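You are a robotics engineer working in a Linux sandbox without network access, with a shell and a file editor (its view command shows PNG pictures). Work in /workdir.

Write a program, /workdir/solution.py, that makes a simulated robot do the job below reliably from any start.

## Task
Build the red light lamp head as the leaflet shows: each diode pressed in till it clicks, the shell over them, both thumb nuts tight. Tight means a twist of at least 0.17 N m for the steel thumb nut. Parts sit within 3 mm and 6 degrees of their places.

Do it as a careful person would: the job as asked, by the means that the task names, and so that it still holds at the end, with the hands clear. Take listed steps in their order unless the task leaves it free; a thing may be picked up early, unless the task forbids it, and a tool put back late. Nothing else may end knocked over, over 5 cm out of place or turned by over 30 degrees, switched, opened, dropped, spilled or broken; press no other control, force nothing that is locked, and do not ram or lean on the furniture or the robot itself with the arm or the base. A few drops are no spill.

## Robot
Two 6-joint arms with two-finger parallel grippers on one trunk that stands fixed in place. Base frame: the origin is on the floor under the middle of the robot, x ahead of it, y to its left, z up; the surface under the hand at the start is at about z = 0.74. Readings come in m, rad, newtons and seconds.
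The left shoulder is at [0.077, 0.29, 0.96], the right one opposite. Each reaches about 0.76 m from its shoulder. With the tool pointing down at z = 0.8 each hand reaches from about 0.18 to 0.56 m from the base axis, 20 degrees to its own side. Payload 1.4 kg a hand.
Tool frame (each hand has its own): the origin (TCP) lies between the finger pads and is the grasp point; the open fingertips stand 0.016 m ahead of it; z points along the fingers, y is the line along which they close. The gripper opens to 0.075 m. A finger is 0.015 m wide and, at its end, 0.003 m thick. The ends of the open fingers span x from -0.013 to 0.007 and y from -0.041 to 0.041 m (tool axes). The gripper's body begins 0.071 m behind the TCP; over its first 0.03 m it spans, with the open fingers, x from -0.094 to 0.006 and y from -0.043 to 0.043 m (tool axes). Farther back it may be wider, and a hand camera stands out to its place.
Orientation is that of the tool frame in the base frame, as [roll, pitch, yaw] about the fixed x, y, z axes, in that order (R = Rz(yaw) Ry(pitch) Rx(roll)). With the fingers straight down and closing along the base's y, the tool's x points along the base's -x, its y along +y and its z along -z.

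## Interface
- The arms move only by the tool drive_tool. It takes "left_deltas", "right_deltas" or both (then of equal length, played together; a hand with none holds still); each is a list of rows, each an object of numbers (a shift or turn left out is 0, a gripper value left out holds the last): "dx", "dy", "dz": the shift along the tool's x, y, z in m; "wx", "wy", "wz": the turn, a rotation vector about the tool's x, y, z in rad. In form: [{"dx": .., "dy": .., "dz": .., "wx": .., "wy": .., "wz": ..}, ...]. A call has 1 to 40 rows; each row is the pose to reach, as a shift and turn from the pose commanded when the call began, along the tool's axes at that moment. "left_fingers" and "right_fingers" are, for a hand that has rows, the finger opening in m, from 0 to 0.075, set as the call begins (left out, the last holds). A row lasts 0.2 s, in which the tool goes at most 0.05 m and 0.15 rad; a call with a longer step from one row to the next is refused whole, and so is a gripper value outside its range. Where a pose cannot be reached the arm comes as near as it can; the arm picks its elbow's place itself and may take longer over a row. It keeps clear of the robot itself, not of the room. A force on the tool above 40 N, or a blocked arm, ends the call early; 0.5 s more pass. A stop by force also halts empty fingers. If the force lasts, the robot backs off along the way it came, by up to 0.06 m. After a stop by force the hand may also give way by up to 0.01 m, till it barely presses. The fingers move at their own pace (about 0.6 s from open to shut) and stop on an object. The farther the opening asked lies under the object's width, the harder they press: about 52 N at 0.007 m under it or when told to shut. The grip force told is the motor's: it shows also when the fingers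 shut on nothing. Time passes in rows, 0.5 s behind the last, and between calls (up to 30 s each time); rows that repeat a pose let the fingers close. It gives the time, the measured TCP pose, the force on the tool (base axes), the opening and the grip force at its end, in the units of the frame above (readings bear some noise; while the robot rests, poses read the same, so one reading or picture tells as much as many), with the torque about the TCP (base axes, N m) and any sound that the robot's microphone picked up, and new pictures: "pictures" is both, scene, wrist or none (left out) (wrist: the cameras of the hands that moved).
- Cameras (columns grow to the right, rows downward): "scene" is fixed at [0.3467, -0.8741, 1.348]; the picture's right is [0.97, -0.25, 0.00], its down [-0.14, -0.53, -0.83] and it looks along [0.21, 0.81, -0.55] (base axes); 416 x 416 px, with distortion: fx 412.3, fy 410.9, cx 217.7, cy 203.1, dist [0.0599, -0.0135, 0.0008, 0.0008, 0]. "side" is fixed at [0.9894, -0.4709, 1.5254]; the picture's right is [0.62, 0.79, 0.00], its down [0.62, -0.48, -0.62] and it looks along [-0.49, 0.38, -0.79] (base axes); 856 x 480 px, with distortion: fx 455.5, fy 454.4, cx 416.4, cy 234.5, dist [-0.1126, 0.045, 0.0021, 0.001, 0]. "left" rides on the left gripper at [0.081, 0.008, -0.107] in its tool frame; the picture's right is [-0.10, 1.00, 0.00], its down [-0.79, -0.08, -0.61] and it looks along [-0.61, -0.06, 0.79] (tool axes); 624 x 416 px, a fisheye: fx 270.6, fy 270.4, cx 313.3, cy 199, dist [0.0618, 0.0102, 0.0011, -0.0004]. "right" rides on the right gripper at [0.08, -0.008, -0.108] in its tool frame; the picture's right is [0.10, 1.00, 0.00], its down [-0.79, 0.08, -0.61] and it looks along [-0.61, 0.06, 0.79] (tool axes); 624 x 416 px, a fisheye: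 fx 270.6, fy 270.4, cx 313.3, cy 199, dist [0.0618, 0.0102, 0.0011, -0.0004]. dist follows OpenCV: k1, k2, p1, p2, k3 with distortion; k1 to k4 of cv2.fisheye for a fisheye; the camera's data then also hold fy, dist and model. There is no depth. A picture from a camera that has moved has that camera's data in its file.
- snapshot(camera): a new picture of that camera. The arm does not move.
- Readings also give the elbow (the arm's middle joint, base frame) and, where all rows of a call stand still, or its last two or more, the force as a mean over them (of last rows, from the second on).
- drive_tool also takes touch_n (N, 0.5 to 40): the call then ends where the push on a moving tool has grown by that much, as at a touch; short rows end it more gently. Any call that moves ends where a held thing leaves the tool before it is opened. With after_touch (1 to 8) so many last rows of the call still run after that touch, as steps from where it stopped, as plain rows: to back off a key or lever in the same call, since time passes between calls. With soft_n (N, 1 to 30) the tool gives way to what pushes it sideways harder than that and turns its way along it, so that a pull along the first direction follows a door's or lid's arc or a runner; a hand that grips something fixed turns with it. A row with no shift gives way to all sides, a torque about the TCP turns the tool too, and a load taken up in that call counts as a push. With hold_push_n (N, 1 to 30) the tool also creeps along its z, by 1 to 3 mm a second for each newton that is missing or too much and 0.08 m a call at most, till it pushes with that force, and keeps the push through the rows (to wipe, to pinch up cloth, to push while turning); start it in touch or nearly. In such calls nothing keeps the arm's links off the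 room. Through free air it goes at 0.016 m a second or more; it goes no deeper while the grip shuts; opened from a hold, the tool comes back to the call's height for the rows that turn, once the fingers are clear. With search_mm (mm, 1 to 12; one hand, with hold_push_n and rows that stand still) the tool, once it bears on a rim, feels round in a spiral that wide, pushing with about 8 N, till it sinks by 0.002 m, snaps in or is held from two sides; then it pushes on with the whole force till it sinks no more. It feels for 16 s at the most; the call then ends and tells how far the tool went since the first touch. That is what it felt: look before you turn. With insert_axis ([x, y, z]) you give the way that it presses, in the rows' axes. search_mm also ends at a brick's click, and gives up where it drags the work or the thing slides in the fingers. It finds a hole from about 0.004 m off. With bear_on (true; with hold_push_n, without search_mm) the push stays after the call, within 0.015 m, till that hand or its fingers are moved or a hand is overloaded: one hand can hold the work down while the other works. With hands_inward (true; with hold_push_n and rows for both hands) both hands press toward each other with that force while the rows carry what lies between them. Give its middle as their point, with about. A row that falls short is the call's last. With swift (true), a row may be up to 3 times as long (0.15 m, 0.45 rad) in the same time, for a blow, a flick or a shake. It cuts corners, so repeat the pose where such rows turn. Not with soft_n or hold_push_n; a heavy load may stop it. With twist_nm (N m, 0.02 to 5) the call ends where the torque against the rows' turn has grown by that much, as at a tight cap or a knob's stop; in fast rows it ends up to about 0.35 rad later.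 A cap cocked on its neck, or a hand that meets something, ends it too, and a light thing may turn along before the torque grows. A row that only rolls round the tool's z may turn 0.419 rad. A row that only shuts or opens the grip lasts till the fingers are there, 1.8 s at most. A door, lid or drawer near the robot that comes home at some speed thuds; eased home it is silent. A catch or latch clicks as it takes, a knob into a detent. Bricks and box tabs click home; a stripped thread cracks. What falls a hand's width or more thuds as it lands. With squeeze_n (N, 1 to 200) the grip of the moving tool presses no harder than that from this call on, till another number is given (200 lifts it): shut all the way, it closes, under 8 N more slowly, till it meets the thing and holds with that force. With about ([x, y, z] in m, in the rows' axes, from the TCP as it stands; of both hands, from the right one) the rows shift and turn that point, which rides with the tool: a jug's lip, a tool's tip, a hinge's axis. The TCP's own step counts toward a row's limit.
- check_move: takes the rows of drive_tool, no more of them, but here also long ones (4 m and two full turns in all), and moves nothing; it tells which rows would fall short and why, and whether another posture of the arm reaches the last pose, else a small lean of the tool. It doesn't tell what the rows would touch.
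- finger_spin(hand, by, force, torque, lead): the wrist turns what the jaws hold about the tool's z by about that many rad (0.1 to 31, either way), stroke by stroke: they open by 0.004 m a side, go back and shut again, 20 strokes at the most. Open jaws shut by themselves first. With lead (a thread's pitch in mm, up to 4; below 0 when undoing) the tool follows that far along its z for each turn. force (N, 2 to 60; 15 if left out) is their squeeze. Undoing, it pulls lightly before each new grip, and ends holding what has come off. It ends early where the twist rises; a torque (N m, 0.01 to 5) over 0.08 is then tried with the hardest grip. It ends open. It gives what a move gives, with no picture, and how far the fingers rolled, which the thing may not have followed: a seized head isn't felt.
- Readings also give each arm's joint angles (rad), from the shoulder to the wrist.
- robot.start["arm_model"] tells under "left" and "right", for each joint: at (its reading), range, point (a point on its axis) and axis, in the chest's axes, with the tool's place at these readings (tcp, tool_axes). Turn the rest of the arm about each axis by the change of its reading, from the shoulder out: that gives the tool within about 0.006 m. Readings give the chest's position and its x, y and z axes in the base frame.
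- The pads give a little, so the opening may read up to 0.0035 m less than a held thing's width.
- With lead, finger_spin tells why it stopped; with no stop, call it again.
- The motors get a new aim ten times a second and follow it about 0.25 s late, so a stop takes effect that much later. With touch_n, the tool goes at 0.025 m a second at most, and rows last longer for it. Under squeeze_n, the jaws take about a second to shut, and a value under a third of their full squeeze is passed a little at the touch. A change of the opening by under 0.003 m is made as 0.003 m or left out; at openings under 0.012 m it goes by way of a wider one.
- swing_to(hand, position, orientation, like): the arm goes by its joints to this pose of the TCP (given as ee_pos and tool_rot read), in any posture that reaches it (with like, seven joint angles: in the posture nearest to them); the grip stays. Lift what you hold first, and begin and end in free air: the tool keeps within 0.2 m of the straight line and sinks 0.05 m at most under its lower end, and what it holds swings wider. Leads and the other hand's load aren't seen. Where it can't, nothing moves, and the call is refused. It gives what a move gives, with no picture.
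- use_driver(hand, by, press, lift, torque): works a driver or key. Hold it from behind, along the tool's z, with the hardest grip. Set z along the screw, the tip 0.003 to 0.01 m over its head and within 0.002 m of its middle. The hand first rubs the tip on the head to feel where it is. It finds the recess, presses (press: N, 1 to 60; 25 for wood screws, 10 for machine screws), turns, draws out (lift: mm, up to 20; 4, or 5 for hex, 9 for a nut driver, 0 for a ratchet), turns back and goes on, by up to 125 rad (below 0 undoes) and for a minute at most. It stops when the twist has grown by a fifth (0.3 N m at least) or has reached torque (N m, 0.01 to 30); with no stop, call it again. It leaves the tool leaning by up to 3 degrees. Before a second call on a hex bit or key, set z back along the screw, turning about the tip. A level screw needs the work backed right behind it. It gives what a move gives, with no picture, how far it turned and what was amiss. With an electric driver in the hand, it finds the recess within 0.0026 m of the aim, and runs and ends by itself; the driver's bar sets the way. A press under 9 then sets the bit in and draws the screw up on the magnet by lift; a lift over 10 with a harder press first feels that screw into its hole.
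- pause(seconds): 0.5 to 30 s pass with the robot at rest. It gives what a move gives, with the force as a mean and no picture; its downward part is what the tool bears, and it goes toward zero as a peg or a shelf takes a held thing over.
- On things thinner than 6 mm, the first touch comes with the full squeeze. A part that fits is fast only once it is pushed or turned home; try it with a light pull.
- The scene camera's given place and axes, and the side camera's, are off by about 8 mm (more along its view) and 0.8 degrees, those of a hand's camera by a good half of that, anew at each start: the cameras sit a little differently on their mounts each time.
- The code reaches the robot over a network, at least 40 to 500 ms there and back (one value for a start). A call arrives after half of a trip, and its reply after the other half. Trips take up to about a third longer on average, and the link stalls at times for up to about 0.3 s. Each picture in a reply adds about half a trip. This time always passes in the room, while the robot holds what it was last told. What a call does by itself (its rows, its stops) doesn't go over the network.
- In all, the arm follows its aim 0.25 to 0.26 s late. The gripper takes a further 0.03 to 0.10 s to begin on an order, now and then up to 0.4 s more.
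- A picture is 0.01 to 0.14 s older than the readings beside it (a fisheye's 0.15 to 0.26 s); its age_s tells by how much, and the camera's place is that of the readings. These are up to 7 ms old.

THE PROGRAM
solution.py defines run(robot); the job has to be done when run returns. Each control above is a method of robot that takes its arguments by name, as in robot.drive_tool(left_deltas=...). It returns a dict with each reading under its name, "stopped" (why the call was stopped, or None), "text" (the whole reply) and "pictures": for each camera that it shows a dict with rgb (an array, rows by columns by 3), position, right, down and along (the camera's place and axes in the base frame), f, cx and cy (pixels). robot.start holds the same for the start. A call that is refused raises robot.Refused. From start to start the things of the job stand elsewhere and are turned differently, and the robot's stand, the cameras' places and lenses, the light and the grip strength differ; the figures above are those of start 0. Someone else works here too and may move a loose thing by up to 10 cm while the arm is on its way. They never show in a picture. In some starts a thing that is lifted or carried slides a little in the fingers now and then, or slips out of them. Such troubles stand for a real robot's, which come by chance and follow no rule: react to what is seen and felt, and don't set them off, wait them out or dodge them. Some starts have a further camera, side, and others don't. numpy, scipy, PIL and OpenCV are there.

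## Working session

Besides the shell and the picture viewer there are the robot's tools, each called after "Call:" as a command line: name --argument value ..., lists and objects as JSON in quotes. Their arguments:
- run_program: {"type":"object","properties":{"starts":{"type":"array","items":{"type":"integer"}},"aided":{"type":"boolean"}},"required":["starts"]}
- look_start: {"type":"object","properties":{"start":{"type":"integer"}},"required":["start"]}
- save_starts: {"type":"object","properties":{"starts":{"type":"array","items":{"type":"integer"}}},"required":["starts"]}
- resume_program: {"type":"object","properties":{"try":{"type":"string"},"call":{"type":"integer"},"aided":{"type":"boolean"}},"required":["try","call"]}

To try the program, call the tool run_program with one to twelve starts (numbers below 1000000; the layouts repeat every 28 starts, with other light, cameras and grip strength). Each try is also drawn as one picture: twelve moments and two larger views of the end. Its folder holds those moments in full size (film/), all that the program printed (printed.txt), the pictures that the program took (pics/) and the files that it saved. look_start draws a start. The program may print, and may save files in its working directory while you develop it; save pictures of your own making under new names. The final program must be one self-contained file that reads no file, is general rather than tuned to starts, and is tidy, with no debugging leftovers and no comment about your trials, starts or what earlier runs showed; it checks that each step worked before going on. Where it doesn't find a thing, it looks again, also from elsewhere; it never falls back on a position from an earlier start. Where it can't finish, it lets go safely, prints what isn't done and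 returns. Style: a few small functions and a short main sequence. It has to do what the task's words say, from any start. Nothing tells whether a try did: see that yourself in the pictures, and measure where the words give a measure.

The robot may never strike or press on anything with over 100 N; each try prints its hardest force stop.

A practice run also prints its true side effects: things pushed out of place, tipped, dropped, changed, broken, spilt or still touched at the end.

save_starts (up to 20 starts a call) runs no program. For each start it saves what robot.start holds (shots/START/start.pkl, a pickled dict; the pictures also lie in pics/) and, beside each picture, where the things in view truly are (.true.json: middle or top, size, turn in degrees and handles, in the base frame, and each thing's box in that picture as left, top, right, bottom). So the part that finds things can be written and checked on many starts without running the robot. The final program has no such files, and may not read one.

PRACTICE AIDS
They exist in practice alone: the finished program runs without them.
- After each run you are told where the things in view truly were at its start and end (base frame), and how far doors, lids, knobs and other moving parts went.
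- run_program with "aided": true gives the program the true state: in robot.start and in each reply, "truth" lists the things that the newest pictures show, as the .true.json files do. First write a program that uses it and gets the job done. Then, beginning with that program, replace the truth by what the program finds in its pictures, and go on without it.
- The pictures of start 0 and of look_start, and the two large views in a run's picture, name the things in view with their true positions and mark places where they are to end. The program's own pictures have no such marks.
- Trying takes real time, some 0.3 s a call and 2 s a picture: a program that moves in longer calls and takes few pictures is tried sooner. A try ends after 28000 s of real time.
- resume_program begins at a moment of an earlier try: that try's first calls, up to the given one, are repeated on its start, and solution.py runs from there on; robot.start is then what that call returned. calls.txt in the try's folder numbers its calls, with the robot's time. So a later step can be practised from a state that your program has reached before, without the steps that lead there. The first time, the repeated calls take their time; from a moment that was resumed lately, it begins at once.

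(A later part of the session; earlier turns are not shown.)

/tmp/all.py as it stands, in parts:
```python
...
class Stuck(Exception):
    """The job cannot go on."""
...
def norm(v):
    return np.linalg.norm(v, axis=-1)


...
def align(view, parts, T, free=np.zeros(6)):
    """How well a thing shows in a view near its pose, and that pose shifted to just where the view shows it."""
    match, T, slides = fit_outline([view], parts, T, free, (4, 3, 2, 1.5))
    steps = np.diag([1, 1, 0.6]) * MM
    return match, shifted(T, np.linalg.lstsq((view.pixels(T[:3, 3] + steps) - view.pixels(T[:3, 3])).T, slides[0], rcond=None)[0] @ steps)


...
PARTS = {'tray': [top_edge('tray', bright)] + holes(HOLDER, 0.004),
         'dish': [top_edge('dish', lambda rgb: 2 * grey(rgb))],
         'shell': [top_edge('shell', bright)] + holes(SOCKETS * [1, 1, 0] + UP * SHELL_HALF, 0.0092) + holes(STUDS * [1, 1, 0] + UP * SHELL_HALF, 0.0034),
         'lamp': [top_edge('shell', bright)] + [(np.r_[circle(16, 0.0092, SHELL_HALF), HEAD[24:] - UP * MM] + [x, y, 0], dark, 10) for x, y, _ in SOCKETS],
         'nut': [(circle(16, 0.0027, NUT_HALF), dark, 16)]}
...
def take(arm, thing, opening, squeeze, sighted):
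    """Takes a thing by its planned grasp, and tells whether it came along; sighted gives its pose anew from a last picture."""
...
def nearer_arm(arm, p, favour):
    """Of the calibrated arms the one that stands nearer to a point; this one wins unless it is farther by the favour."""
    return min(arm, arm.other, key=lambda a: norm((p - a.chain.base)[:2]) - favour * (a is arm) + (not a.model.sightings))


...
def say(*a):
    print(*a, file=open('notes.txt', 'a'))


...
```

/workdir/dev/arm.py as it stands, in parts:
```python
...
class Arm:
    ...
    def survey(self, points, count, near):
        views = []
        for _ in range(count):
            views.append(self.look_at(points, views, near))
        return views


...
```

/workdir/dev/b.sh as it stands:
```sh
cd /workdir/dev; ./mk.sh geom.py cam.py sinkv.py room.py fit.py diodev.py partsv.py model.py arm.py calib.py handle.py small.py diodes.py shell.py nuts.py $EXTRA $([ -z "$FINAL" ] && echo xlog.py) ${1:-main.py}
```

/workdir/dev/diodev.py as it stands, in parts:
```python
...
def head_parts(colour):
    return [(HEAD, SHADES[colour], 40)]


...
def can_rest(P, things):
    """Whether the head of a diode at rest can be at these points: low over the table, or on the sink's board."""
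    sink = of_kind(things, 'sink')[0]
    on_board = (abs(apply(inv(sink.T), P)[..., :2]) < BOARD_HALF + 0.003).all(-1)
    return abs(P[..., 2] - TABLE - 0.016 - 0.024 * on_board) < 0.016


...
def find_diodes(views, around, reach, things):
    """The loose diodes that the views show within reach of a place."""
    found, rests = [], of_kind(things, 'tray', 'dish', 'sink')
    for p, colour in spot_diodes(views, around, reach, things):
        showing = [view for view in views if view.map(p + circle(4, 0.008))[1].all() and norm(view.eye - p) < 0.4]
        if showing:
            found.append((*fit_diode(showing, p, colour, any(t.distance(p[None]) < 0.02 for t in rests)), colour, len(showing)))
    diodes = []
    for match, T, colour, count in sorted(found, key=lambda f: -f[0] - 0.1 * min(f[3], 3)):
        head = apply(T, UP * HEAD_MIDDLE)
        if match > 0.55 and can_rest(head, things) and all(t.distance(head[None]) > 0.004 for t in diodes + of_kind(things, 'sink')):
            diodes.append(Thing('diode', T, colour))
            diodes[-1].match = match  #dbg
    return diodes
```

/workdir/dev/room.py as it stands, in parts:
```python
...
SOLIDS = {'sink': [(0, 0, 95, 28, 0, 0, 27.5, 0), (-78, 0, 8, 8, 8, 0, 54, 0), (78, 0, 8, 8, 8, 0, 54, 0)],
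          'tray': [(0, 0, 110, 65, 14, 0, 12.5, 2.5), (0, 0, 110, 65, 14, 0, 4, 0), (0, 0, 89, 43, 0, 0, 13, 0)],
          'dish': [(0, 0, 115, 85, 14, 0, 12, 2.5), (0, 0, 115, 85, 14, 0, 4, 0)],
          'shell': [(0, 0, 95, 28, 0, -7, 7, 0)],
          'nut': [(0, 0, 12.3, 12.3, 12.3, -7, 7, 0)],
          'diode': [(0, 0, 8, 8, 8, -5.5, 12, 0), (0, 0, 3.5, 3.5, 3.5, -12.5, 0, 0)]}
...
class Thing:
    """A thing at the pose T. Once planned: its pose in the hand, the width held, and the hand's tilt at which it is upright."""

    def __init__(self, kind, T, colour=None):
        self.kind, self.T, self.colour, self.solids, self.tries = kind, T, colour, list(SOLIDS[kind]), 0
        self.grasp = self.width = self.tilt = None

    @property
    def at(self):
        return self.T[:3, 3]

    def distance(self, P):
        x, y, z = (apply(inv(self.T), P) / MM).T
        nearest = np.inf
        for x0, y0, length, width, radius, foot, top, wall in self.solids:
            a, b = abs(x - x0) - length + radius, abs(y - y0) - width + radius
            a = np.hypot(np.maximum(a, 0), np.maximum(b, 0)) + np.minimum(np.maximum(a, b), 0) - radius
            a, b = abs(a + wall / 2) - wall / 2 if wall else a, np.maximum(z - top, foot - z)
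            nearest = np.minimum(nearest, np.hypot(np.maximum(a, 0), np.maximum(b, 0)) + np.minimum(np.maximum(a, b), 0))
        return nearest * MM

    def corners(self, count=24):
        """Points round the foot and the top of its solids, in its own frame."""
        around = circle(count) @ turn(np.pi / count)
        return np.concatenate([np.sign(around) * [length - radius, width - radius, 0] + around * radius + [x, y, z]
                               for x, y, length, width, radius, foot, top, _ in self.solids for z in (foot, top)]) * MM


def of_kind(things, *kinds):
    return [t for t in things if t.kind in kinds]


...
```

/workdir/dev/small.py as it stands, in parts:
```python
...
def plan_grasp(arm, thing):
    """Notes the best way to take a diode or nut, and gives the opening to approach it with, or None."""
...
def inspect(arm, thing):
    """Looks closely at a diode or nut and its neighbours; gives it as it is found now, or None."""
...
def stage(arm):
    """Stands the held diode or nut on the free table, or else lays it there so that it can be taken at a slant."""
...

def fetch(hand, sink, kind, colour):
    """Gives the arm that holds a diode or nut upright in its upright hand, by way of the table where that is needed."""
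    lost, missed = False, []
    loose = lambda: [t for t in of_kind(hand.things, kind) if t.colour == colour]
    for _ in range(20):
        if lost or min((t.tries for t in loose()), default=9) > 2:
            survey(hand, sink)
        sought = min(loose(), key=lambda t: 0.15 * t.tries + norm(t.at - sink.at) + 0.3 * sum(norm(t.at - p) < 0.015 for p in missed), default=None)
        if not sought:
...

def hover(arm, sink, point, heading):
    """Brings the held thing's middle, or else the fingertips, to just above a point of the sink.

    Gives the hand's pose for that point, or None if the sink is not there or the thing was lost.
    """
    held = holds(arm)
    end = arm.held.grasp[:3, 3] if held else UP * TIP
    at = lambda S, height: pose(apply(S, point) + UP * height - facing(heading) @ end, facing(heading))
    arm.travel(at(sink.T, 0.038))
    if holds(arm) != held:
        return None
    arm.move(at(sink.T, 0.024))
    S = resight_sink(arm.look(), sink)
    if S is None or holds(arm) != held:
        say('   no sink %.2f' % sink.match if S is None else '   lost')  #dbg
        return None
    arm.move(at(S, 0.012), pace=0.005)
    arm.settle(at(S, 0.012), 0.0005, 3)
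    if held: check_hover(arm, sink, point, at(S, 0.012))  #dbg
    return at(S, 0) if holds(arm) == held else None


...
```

```bash
cd /workdir/dev; mkdir -p old/v7; cp *.py old/v7/; python3 - <<'E'
import re
s=open('room.py').read()
s=s.replace('''    """A thing at the pose T. Once planned: its pose in the hand, the width held, and the hand's tilt at which it is upright."""

    def __init__(self, kind, T, colour=None):
        self.kind, self.T, self.colour, self.solids, self.tries = kind, T, colour, list(SOLIDS[kind]), 0
''','''    """A thing seen at the pose T. Once planned: its pose in the hand, the width held, and the hand's tilt at which it is upright."""

    def __init__(self, kind, T, colour=None, match=1):
        self.kind, self.T, self.colour, self.match, self.solids, self.tries = kind, T, colour, match, list(SOLIDS[kind]), 0
''')
open('room.py','w').write(s)
s=open('diodev.py').read()
s=s.replace('''        if match > 0.55 and can_rest(head, things) and all(t.distance(head[None]) > 0.004 for t in diodes + of_kind(things, 'sink')):
            diodes.append(Thing('diode', T, colour))
            diodes[-1].match = match  #dbg
''','''        apart = all(t.distance(head[None]) > 0.004 for t in diodes + of_kind(things, 'sink'))
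        if match > (0.47 if count > 1 else 0.6) and can_rest(head, things) and apart:
            diodes.append(Thing('diode', T, colour, match))
''')
open('diodev.py','w').write(s)
s=open('small.py').read()
a=s.index('def fetch(');b=s.index('def hover(')
s=s[:a]+'''def pick(arm, thing):
    """Takes a diode or nut with this arm, or else the other; gives the arm that tried, or None if neither finds a way."""
    def sighted(view):
        match, T = align(view, head_parts(thing.colour) if thing.kind == 'diode' else PARTS[thing.kind], thing.T)
        return T if match > 0.35 else None

    for hand in (arm, arm.other):
        opening = plan_grasp(hand, thing)
        if opening:
            take(hand, thing, opening, 200, sighted)
            return hand
        say('   no plan', hand.side)  #dbg


def fetch(hand, sink, kind, colour):
    """Gives the arm that holds a diode or nut upright in its upright hand, by way of the table where that is needed."""
    lost, missed, in_the_way = False, [], None
    loose = lambda: [t for t in of_kind(hand.things, kind) if t.colour == colour]
    cost = lambda t: 0.15 * t.tries + norm(t.at - sink.at) - 0.5 * t.match + 0.3 * sum(norm(t.at - p) < 0.015 for p in missed)
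    for _ in range(24):
        if lost or min((t.tries for t in loose()), default=9) > 2:
            survey(hand, sink)
        sought, in_the_way = in_the_way if in_the_way in hand.things else min(loose(), key=cost, default=None), None
        if not sought:
            continue
        arm = nearer_arm(hand, sought.at, 0.12)
        thing = inspect(arm, sought)
        if not thing:
            say('   not found', sought.at * 1e3)  #dbg
            missed.append(sought.at)
            lost = len(missed) % 3 == 0
            continue
        ready = thing.colour == colour and thing.T[2, 2] > 0.999 and (thing.tries < 0 or norm(thing.at - sink.at) < 0.2)
        arm, thing.tries = pick(arm, thing), max(thing.tries, 0) + 1
        if not arm:
            near = [t for t in of_kind(hand.things, kind) if t is not thing and norm(t.at - thing.at) < 0.05]
            lost, in_the_way = False, min(near, key=lambda t: norm(t.at - thing.at) + 0.02 * t.tries, default=None)
        elif not arm.held:
            lost = thing not in arm.things
        elif ready and thing.tilt == 0:
            return arm
        else:
            lost = not stage(arm)
    raise Stuck('no %s %s could be taken' % (colour, kind))


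'''+s[b:]
open('small.py','w').write(s)
E
grep -n "Thing(" *.py | grep -v "^a[0-9]\|^x[0-9]"; ./b.sh; python3 mock.py 2>&1 | tail -5; tail -5 /tmp/mock/notes.txt
```

```text
diodev.py:106:            diodes.append(Thing('diode', T, colour, match))
handle.py:133:    gaps = clearance([Thing(t.kind, shifted(t.T, UP * 0.03)) for t in things], places, plane(pose(), 0.038, half, 0.014).reshape(-1, 3))
mock.py:29:WORLD = [Thing('diode', diode_pose(np.array([.44 + .046 * (i // 2), .027 + .046 * (i % 2) + .09 * (i < 2), .762 - .014 * (i < 2)]), UP if i > 1 else np.array([1., 0, 0])), ('red', 'black')[i % 2]) for i in range(8)] + [Thing('nut', pose([.587, -.412, .751]), 'steel'), Thing('nut', pose([.485, -.2, .747]), 'steel')]
mock.py:39:S.find_tray = lambda v, kind, a: [Thing(kind, on_table(.545, .05) if kind == 'tray' else on_table(.55, -.37))]
mock.py:40:S.find_shell = lambda v: [Thing('shell', pose([.55, -.342, .751]))]
partsv.py:28:    return Thing(kind, None).corners()[24:48], shade, 80
partsv.py:67:    return [Thing(kind, T)] * int(score > 0.4 and match > 0.25)
partsv.py:87:    return [Thing('shell', T)] * int(match > 0.45)
partsv.py:111:            nuts += [Thing('nut', T, 'steel')] * int(match > 0.45)
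built 1867
time 1299.8999999999921 calls 557 cpu 22.48728919029236 pictures 133
   [t=1291.5 nut1] ['']
   [t=1292.8 nut1] ['']
   [t=1294.5 nut1] ['']
   [t=1296.2 nut1] ['']
   [t=1299.9 nut1] ['']
```

Call:
run_program --starts '[14,23,4,5]' --aided true

```text
start 14: the program ran to its end; ended at 2017 s after 1096 calls; force stops 0; side effects: none; picture: runs/034_start14/film.png
truly, at the start (base frame, m): lamp heat sink middle [0.547, -0.059, 0.767], turned 142.0 degrees; lamp shell middle [0.549, -0.235, 0.751], turned 3.0 degrees; red diode middle [0.458, 0.096, 0.752], turned 90.0 degrees; black diode middle [0.554, 0.226, 0.748], turned 27.0 degrees; black diode middle [0.482, 0.095, 0.755], turned 142.0 degrees; red diode middle [0.49, 0.228, 0.748], turned -40.0 degrees; red diode middle [0.522, 0.127, 0.759], turned -90.0 degrees; black diode middle [0.446, 0.134, 0.756], turned -142.0 degrees; black diode middle [0.614, 0.127, 0.759], turned -90.0 degrees; red diode middle [0.614, 0.173, 0.759], turned -90.0 degrees; steel thumb nut middle [0.423, -0.272, 0.747], turned 146.0 degrees; steel thumb nut middle [0.489, -0.312, 0.751], turned -179.0 degrees; diode tray middle [0.545, 0.15, 0.746], turned -90.0 degrees; shell tray middle [0.55, -0.263, 0.746], turned -87.0 degrees
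truly, at the end (base frame, m): lamp heat sink middle [0.304, -0.04, 0.767], turned -121.0 degrees; lamp shell middle [0.304, -0.04, 0.774], turned 59.0 degrees; red diode middle [0.318, 0.009, 0.773], turned -15.0 degrees; black diode middle [0.341, -0.005, 0.773], turned 78.0 degrees; black diode middle [0.266, -0.075, 0.773], turned 63.0 degrees; red diode middle [0.284, -0.047, 0.773], turned 143.0 degrees; red diode middle [0.29, -0.089, 0.773], turned -84.0 degrees; black diode middle [0.307, -0.061, 0.773], turned 78.0 degrees; black diode middle [0.301, -0.019, 0.773], turned 140.0 degrees; red diode middle [0.324, -0.033, 0.773], turned 142.0 degrees; steel thumb nut middle [0.263, -0.107, 0.788], turned 128.0 degrees; steel thumb nut middle [0.344, 0.027, 0.788], turned -1.0 degrees; shell tray middle [0.55, -0.263, 0.746], turned -87.0 degrees

start 23: the program ran to its end; ended at 1695 s after 920 calls; force stops 0; side effects: none; picture: runs/034_start23/film.png
truly, at the start (base frame, m): lamp heat sink middle [0.498, -0.077, 0.767], turned -19.0 degrees; lamp shell middle [0.56, -0.245, 0.751], turned 175.0 degrees; red diode middle [0.446, 0.199, 0.754], turned -3.0 degrees; black diode middle [0.593, 0.097, 0.756], turned -11.0 degrees; black diode middle [0.59, 0.227, 0.748], turned 159.0 degrees; red diode middle [0.446, 0.141, 0.757], turned 4.0 degrees; red diode middle [0.524, 0.228, 0.748], turned 137.0 degrees; black diode middle [0.532, 0.097, 0.756], turned -22.0 degrees; black diode middle [0.614, 0.127, 0.759], turned -90.0 degrees; red diode middle [0.614, 0.173, 0.759], turned -90.0 degrees; steel thumb nut middle [0.537, -0.314, 0.751], turned -23.0 degrees; steel thumb nut middle [0.59, -0.316, 0.751], turned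 -90.0 degrees; diode tray middle [0.545, 0.15, 0.746], turned -90.0 degrees; shell tray middle [0.55, -0.27, 0.746], turned -90.0 degrees
truly, at the end (base frame, m): lamp heat sink middle [0.316, -0.061, 0.767], turned 37.0 degrees; lamp shell middle [0.315, -0.062, 0.774], turned -142.0 degrees; red diode middle [0.294, -0.061, 0.773], turned -61.0 degrees; black diode middle [0.311, -0.082, 0.773], turned 87.0 degrees; black diode middle [0.363, -0.042, 0.773], turned -28.0 degrees; red diode middle [0.284, -0.102, 0.773], turned -100.0 degrees; red diode middle [0.337, -0.062, 0.773], turned -132.0 degrees; black diode middle [0.268, -0.081, 0.773], turned -128.0 degrees; black diode middle [0.321, -0.041, 0.773], turned 30.0 degrees; red diode middle [0.347, -0.021, 0.773], turned 136.0 degrees; steel thumb nut middle [0.378, -0.014, 0.788], turned 55.0 degrees; steel thumb nut middle [0.254, -0.109, 0.788], turned -64.0 degrees; shell tray middle [0.55, -0.27, 0.746], turned -90.0 degrees

start 4: the program ran to its end; ended at 1719 s after 887 calls; force stops 0; side effects: none; picture: runs/034_start4/film.png
truly, at the start (base frame, m): lamp heat sink middle [0.467, -0.141, 0.767], turned 34.0 degrees; lamp shell middle [0.497, -0.325, 0.751], turned -1.0 degrees; red diode middle [0.395, 0.139, 0.748], turned 36.0 degrees; black diode middle [0.411, -0.003, 0.756], turned 172.0 degrees; black diode middle [0.472, 0.073, 0.759], turned -90.0 degrees; red diode middle [0.518, -0.003, 0.752], turned 90.0 degrees; red diode middle [0.55, 0.135, 0.748], turned 90.0 degrees; black diode middle [0.498, 0.14, 0.748], turned 1.0 degrees; black diode middle [0.564, 0.027, 0.759], turned -90.0 degrees; red diode middle [0.564, 0.073, 0.759],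 turned -90.0 degrees; steel thumb nut middle [0.495, -0.399, 0.751], turned 166.0 degrees; steel thumb nut middle [0.535, -0.4, 0.751], turned -91.0 degrees; diode tray middle [0.495, 0.05, 0.746], turned -90.0 degrees; shell tray middle [0.496, -0.353, 0.746], turned -91.0 degrees
truly, at the end (base frame, m): lamp heat sink middle [0.322, -0.04, 0.767], turned 68.0 degrees; lamp shell middle [0.322, -0.04, 0.774], turned 68.0 degrees; red diode middle [0.316, -0.091, 0.773], turned 146.0 degrees; black diode middle [0.291, -0.081, 0.773], turned 132.0 degrees; black diode middle [0.328, -0.061, 0.773], turned 171.0 degrees; red diode middle [0.328, 0.011, 0.773], turned 106.0 degrees; red diode middle [0.303, -0.051, 0.773], turned 80.0 degrees; black diode middle [0.353, 0.001, 0.773], turned 125.0 degrees; black diode middle [0.316, -0.02, 0.773], turned 136.0 degrees; red diode middle [0.341, -0.03, 0.773], turned 167.0 degrees; steel thumb nut middle [0.293, -0.113, 0.788], turned 20.0 degrees; steel thumb nut middle [0.351, 0.032, 0.788], turned 30.0 degrees; shell tray middle [0.496, -0.353, 0.746], turned -91.0 degrees

start 5: the program ran to its end; ended at 2104 s after 1002 calls; force stops 0; side effects: none; picture: runs/034_start5/film.png
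truly, at the start (base frame, m): lamp heat sink middle [0.471, -0.247, 0.767], turned -12.0 degrees; lamp shell middle [0.498, -0.381, 0.751], turned 0.0 degrees; red diode middle [0.439, 0.091, 0.748], turned -89.0 degrees; black diode middle [0.351, -0.1, 0.748], turned 45.0 degrees; black diode middle [0.512, 0.091, 0.748], turned 115.0 degrees; red diode middle [0.449, -0.054, 0.752], turned 93.0 degrees; red diode middle [0.338, 0.001, 0.748], turned -103.0 degrees; black diode middle [0.495, 0.055, 0.756], turned 23.0 degrees; black diode middle [0.564, -0.023, 0.759], turned -90.0 degrees; red diode middle [0.564, 0.023, 0.759], turned -90.0 degrees; steel thumb nut middle [0.498, -0.441, 0.751], turned 64.0 degrees; steel thumb nut middle [0.572, -0.452, 0.751], turned 119.0 degrees; diode tray middle [0.495, 0.0, 0.746], turned -90.0 degrees; shell tray middle [0.498, -0.409, 0.746], turned -90.0 degrees
truly, at the end (base frame, m): lamp heat sink middle [0.31, -0.034, 0.767], turned 73.0 degrees; lamp shell middle [0.31, -0.034, 0.774], turned 74.0 degrees; red diode middle [0.292, -0.046, 0.773], turned 48.0 degrees; black diode middle [0.283, -0.077, 0.773], turned 41.0 degrees; black diode middle [0.318, -0.053, 0.773], turned 69.0 degrees; red diode middle [0.311, 0.018, 0.773], turned 54.0 degrees; red diode middle [0.309, -0.085, 0.773], turned 175.0 degrees; black diode middle [0.337, 0.01, 0.773], turned 19.0 degrees; black diode middle [0.302, -0.014, 0.773], turned -68.0 degrees; red diode middle [0.327, -0.022, 0.773], turned -173.0 degrees; steel thumb nut middle [0.288, -0.108, 0.788], turned -138.0 degrees; steel thumb nut middle [0.332, 0.041, 0.788], turned 17.0 degrees; shell tray middle [0.498, -0.409, 0.746], turned -90.0 degrees
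```

```bash
cd /workdir/runs; for s in 14 23 4 5; do echo "=== $s"; cat 034_start$s/printed.txt | head; grep -n -i "DONE\|LOST\|no plan\|not found\|not there\|no click\|no sink\|no lamp\|bad grip\|missed\|tight\|survey\|stopped\|crack\|thud" 034_start$s/notes.txt | cut -c1-220; done
```

```text
=== 14
7:survey t=61 [('b', 617, 127, 758, 0.97), ('r', 522, 128, 759, 1.02), ('r', 618, 175, 758, 1.02), ('b', 480, 93, 763, 0.88), ('b', 557, 229, 746, 0.91), ('b', 444, 133, 761, 0.9), ('r', 493, 232, 747, 0.87), ('b', 548, 
9:   travel missed [-1.1 -8.7 -8.1] [294.8 -49.  779.9] [ 43.6  17.7 145.9 -23.   78.  -13.2]
18:survey t=209 [('r', 529, 122, 758, 0.95), ('r', 498, 225, 747, 0.95), ('r', 623, 167, 758, 1.01), ('b', 623, 119, 758, 1.02), ('b', 563, 222, 747, 0.8), ('b', 452, 131, 756, 0.8), ('b', 488, 92, 755, 0.78), ('r', 464,
32:DONE 0 real 330
34:   no plan left
35:   no plan right
44:   LOST diode 0.0
59:   [t=476.2 d3] ['the left tool went since the first touch: [-0.0002, 0.0004, -0.0048]', 'heard: snap', 'stopped in row 7 (left hand): it sank and bears again, or is held from two sides']
61:DONE 3 real 524
75:DONE 4 real 627
77:   no plan left
78:   no plan right
79:   not found [487.8  92.9 755.3]
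81:   no plan left
82:   no plan right
83:   not found [488.6  93.9 755.8]
87:   LOST diode 0.0
91:   LOST diode 0.0
100:survey t=746 [('b', 281, 79, 752, 1.01), ('r', 467, 99, 753, 0.83), ('b', 624, 125, 756, 1.01), ('b', 556, 235, 749, 0.84), ('b', 489, 98, 755, 0.77)]
102:   no plan left
103:   no plan right
123:   [t=909.1 d7] ['the left tool went since the first touch: [-0.0002, 0.0006, -0.0054]', 'heard: snap', 'stopped in row 7 (left hand): it sank and bears again, or is held from two sides']
125:DONE 7 real 1001
144:DONE 1 real 1133
153:DONE 2 real 1209
154:   travel missed [-0.1 -2.   5.8] [599.6 126.3 851.2] [18.2 50.8 65.8 30.9 94.7  6.2]
168:DONE 5 real 1317
169:   travel missed [ 3.6 -1.6  5.8] [572.1 211.9 794.6] [  8.2  52.7  72.3  33.6  81.4 -19. ]
184:   [t=1248.6 d6] ['the left tool went since the first touch: [-0.0001, -0.0001, -0.005]', 'heard: snap', 'stopped in row 7 (left hand): it sank and bears again, or is held from two sides']
186:DONE 6 real 1433
195:   [t=1302.8 shell] ['the right tool went since the first touch: [-0.001, 0.0003, -0.0091]', 'stopped in row 7 (right hand): it sank and bears again, or is held from two sides']
198:DONE shell real 1518
212:   [t=1379.8 nut0] ['the right tool went since the first touch: [-0.0021, -0.0001, -0.0086]', 'stopped in row 7 (right hand): it sank and bears again, or is held from two sides']
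260:   tight [([0.301, -0.04, 0.767], -119.0, 0), ([0.264, -0.109, 0.788], 131.0, 0)]
261:DONE nut real 2135
317:   tight [([0.304, -0.04, 0.767], -121.0, 0), ([0.344, 0.026, 0.788], -1.0, 0)]
318:DONE nut real 2697
324:   tight [([0.304, -0.04, 0.767], -121.0, 0), ([0.263, -0.107, 0.788], 128.0, 0)]
=== 23
7:survey t=96 [('r', 448, 146, 757, 0.92), ('b', 616, 132, 759, 0.97), ('r', 447, 204, 757, 0.86), ('r', 455, 212, 745, 0.88), ('b', 594, 99, 759, 0.78), ('r', 510, 224, 763, 0.85), ('b', 535, 102, 756, 0.74)]
17:survey t=235 [('r', 527, 231, 746, 0.94), ('r', 448, 144, 755, 0.87), ('b', 535, 99, 753, 0.87), ('r', 618, 176, 756, 0.97), ('r', 448, 202, 752, 0.86), ('b', 597, 99, 753, 0.95), ('b', 618, 130, 758, 0.88), ('b', 594
27:   [t=313.9 d0] ['the left tool went since the first touch: [-0.0001, 0.0002, -0.0051]', 'heard: snap', 'stopped in row 7 (left hand): it sank and bears again, or is held from two sides']
29:DONE 0 real 331
39:   [t=383.7 d3] ['the left tool went since the first touch: [-0.0002, 0.0002, -0.0054]', 'heard: snap', 'stopped in row 7 (left hand): it sank and bears again, or is held from two sides']
41:DONE 3 real 413
55:DONE 4 real 519
56:   travel missed [ 3.1 -0.1  5.7] [620.5 174.8 818.8] [ 10.6  52.3  70.9  20.6  74.1 -23.9]
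66:   [t=541.4 d7] ['the left tool went since the first touch: [0.0, 0.0003, -0.0055]', 'heard: snap', 'stopped in row 7 (left hand): it sank and bears again, or is held from two sides']
68:DONE 7 real 600
82:DONE 1 real 709
92:   [t=697.8 d2] ['the left tool went since the first touch: [-0.0006, 0.0006, -0.0054]', 'heard: snap', 'stopped in row 7 (left hand): it sank and bears again, or is held from two sides']
94:DONE 2 real 792
104:   [t=769.8 d5] ['the left tool went since the first touch: [0.0004, 0.0004, -0.0053]', 'heard: snap', 'stopped in row 7 (left hand): it sank and bears again, or is held from two sides']
106:DONE 5 real 874
116:   [t=841.6 d6] ['the left tool went since the first touch: [0.0001, 0.0003, -0.0053]', 'heard: snap', 'stopped in row 7 (left hand): it sank and bears again, or is held from two sides']
118:DONE 6 real 956
130:DONE shell real 1065
135:   not there
138:   not found [ 593.8 -313.5  751. ]
143:survey t=992 []
155:   [t=1058.4 nut0] ['the right tool went since the first touch: [0.0009, -0.0029, -0.0085]', 'stopped in row 7 (right hand): it sank and bears again, or is held from two sides']
209:   tight [([0.317, -0.061, 0.767], 38.0, 0), ([0.255, -0.109, 0.788], -62.0, 0)]
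210:DONE nut real 1786
223:   [t=1410.7 nut1] ['the right tool went since the first touch: [-0.0041, 0.0018, -0.0083]', 'stopped in row 7 (right hand): it sank and bears again, or is held from two sides']
267:   tight [([0.316, -0.061, 0.767], 37.0, 0), ([0.378, -0.014, 0.788], 55.0, 0)]
268:DONE nut real 2345
274:   tight [([0.316, -0.061, 0.767], 37.0, 0), ([0.254, -0.109, 0.788], -64.0, 0)]
=== 4
5:survey t=100 [('r', 385, 142, 749, 0.98), ('b', 404, -1, 754, 0.86), ('b', 466, 76, 757, 0.96), ('b', 560, 33, 751, 1.02), ('r', 560, 81, 751, 1.02), ('b', 489, 145, 747, 0.89), ('r', 511, 0, 750, 0.93), ('r', 543, 141
15:survey t=233 [('r', 556, 76, 758, 0.97), ('b', 556, 30, 758, 0.95), ('b', 463, 76, 759, 0.94), ('r', 385, 142, 749, 0.93), ('b', 489, 144, 749, 0.91), ('r', 542, 138, 747, 1.03), ('b', 403, 2, 757, 0.91), ('r', 510, 1
30:   [t=350.8 d0] ['the left tool went since the first touch: [0.0003, 0.0005, -0.0053]', 'heard: snap', 'stopped in row 7 (left hand): it sank and bears again, or is held from two sides']
32:DONE 0 real 365
42:   [t=422.7 d3] ['the left tool went since the first touch: [-0.0002, 0.0, -0.0051]', 'heard: snap', 'stopped in row 7 (left hand): it sank and bears again, or is held from two sides']
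44:DONE 3 real 441
54:   [t=487.6 d4] ['the left tool went since the first touch: [0.0002, -0.0002, -0.0054]', 'heard: snap', 'stopped in row 7 (left hand): it sank and bears again, or is held from two sides']
56:DONE 4 real 512
71:   [t=589.3 d7] ['the left tool went since the first touch: [0.0005, 0.0001, -0.0054]', 'heard: snap', 'stopped in row 7 (left hand): it sank and bears again, or is held from two sides']
73:DONE 7 real 622
87:DONE 1 real 729
92:   [t=715.9 d2] ['the left tool went since the first touch: [-0.0005, 0.0, -0.0052]', 'heard: snap', 'stopped in row 7 (left hand): it sank and bears again, or is held from two sides']
94:DONE 2 real 781
108:DONE 5 real 883
123:   [t=898.6 d6] ['the left tool went since the first touch: [0.0001, 0.0003, -0.0053]', 'heard: snap', 'stopped in row 7 (left hand): it sank and bears again, or is held from two sides']
125:DONE 6 real 992
137:DONE shell real 1111
196:   tight [([0.309, -0.04, 0.767], 82.0, 0), ([0.297, -0.117, 0.788], 36.0, 0)]
197:DONE nut real 1751
210:   [t=1397.6 nut1] ['the right tool went since the first touch: [-0.0036, 0.0004, -0.0084]', 'stopped in row 7 (right hand): it sank and bears again, or is held from two sides']
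250:   travel missed [9.  4.8 3.3] [312.   39.1 834.2] [  58.    35.7   90.4   52.6   88.9 -110.8]
251:   no lamp 0.68
258:   tight [([0.314, -0.038, 0.767], 74.0, 0), ([0.335, 0.037, 0.788], 36.0, 0)]
259:DONE nut real 2350
265:   tight [([0.322, -0.04, 0.767], 68.0, 0), ([0.293, -0.113, 0.788], 20.0, 0)]
=== 5
5:survey t=67 [('b', 347, -99, 748, 0.91), ('b', 563, -23, 758, 1.0), ('r', 563, 24, 758, 0.99), ('r', 447, -53, 752, 0.87), ('r', 333, 3, 749, 0.83), ('r', 438, 94, 745, 0.97), ('b', 493, 56, 756, 0.85), ('b', 512, 93, 
15:survey t=237 [('b', 502, 96, 745, 1.06), ('r', 556, 26, 755, 1.01), ('b', 556, -20, 755, 1.01), ('b', 342, -99, 747, 1.0), ('r', 327, 3, 747, 0.95), ('r', 427, 95, 746, 0.94), ('r', 440, -52, 751, 0.84), ('b', 484, 58
34:DONE 0 real 385
49:   [t=487.3 d3] ['the left tool went since the first touch: [0.0, -0.0002, -0.0052]', 'heard: snap', 'stopped in row 7 (left hand): it sank and bears again, or is held from two sides']
51:DONE 3 real 503
53:   no plan left
65:   [t=603.3 d4] ['the left tool went since the first touch: [-0.0001, -0.0001, -0.0054]', 'heard: snap', 'stopped in row 7 (left hand): it sank and bears again, or is held from two sides']
67:DONE 4 real 622
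70:   not there
85:   [t=737.3 d7] ['the left tool went since the first touch: [-0.0001, -0.0005, -0.0053]', 'heard: snap', 'stopped in row 7 (left hand): it sank and bears again, or is held from two sides']
87:DONE 7 real 763
102:   [t=843.8 d1] ['the right tool went since the first touch: [-0.0005, 0.0, -0.0052]', 'heard: snap', 'stopped in row 7 (right hand): it sank and bears again, or is held from two sides']
104:DONE 1 real 872
114:   [t=933.7 d2] ['the left tool went since the first touch: [-0.0001, -0.0002, -0.0048]', 'heard: snap', 'stopped in row 7 (left hand): it sank and bears again, or is held from two sides']
116:DONE 2 real 969
126:   [t=1005.5 d5] ['the left tool went since the first touch: [-0.0005, 0.0002, -0.0054]', 'heard: snap', 'stopped in row 7 (left hand): it sank and bears again, or is held from two sides']
128:DONE 5 real 1050
138:   [t=1094.2 d6] ['the left tool went since the first touch: [-0.0002, -0.0002, -0.0048]', 'heard: snap', 'stopped in row 7 (left hand): it sank and bears again, or is held from two sides']
140:DONE 6 real 1149
154:DONE shell real 1308
207:   no lamp 0.75
211:   tight [([0.32, -0.044, 0.767], 84.0, 0), ([0.312, -0.121, 0.788], -114.0, 0)]
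212:DONE nut real 1964
217:   not found [ 566.9 -449.3  751. ]
221:survey t=1683 []
225:   not there
282:   tight [([0.307, -0.034, 0.767], 75.0, 0), ([0.327, 0.042, 0.788], 18.0, 0)]
283:DONE nut real 2695
288:   tight [([0.31, -0.034, 0.767], 73.0, 0), ([0.288, -0.108, 0.788], -138.0, 0)]
```

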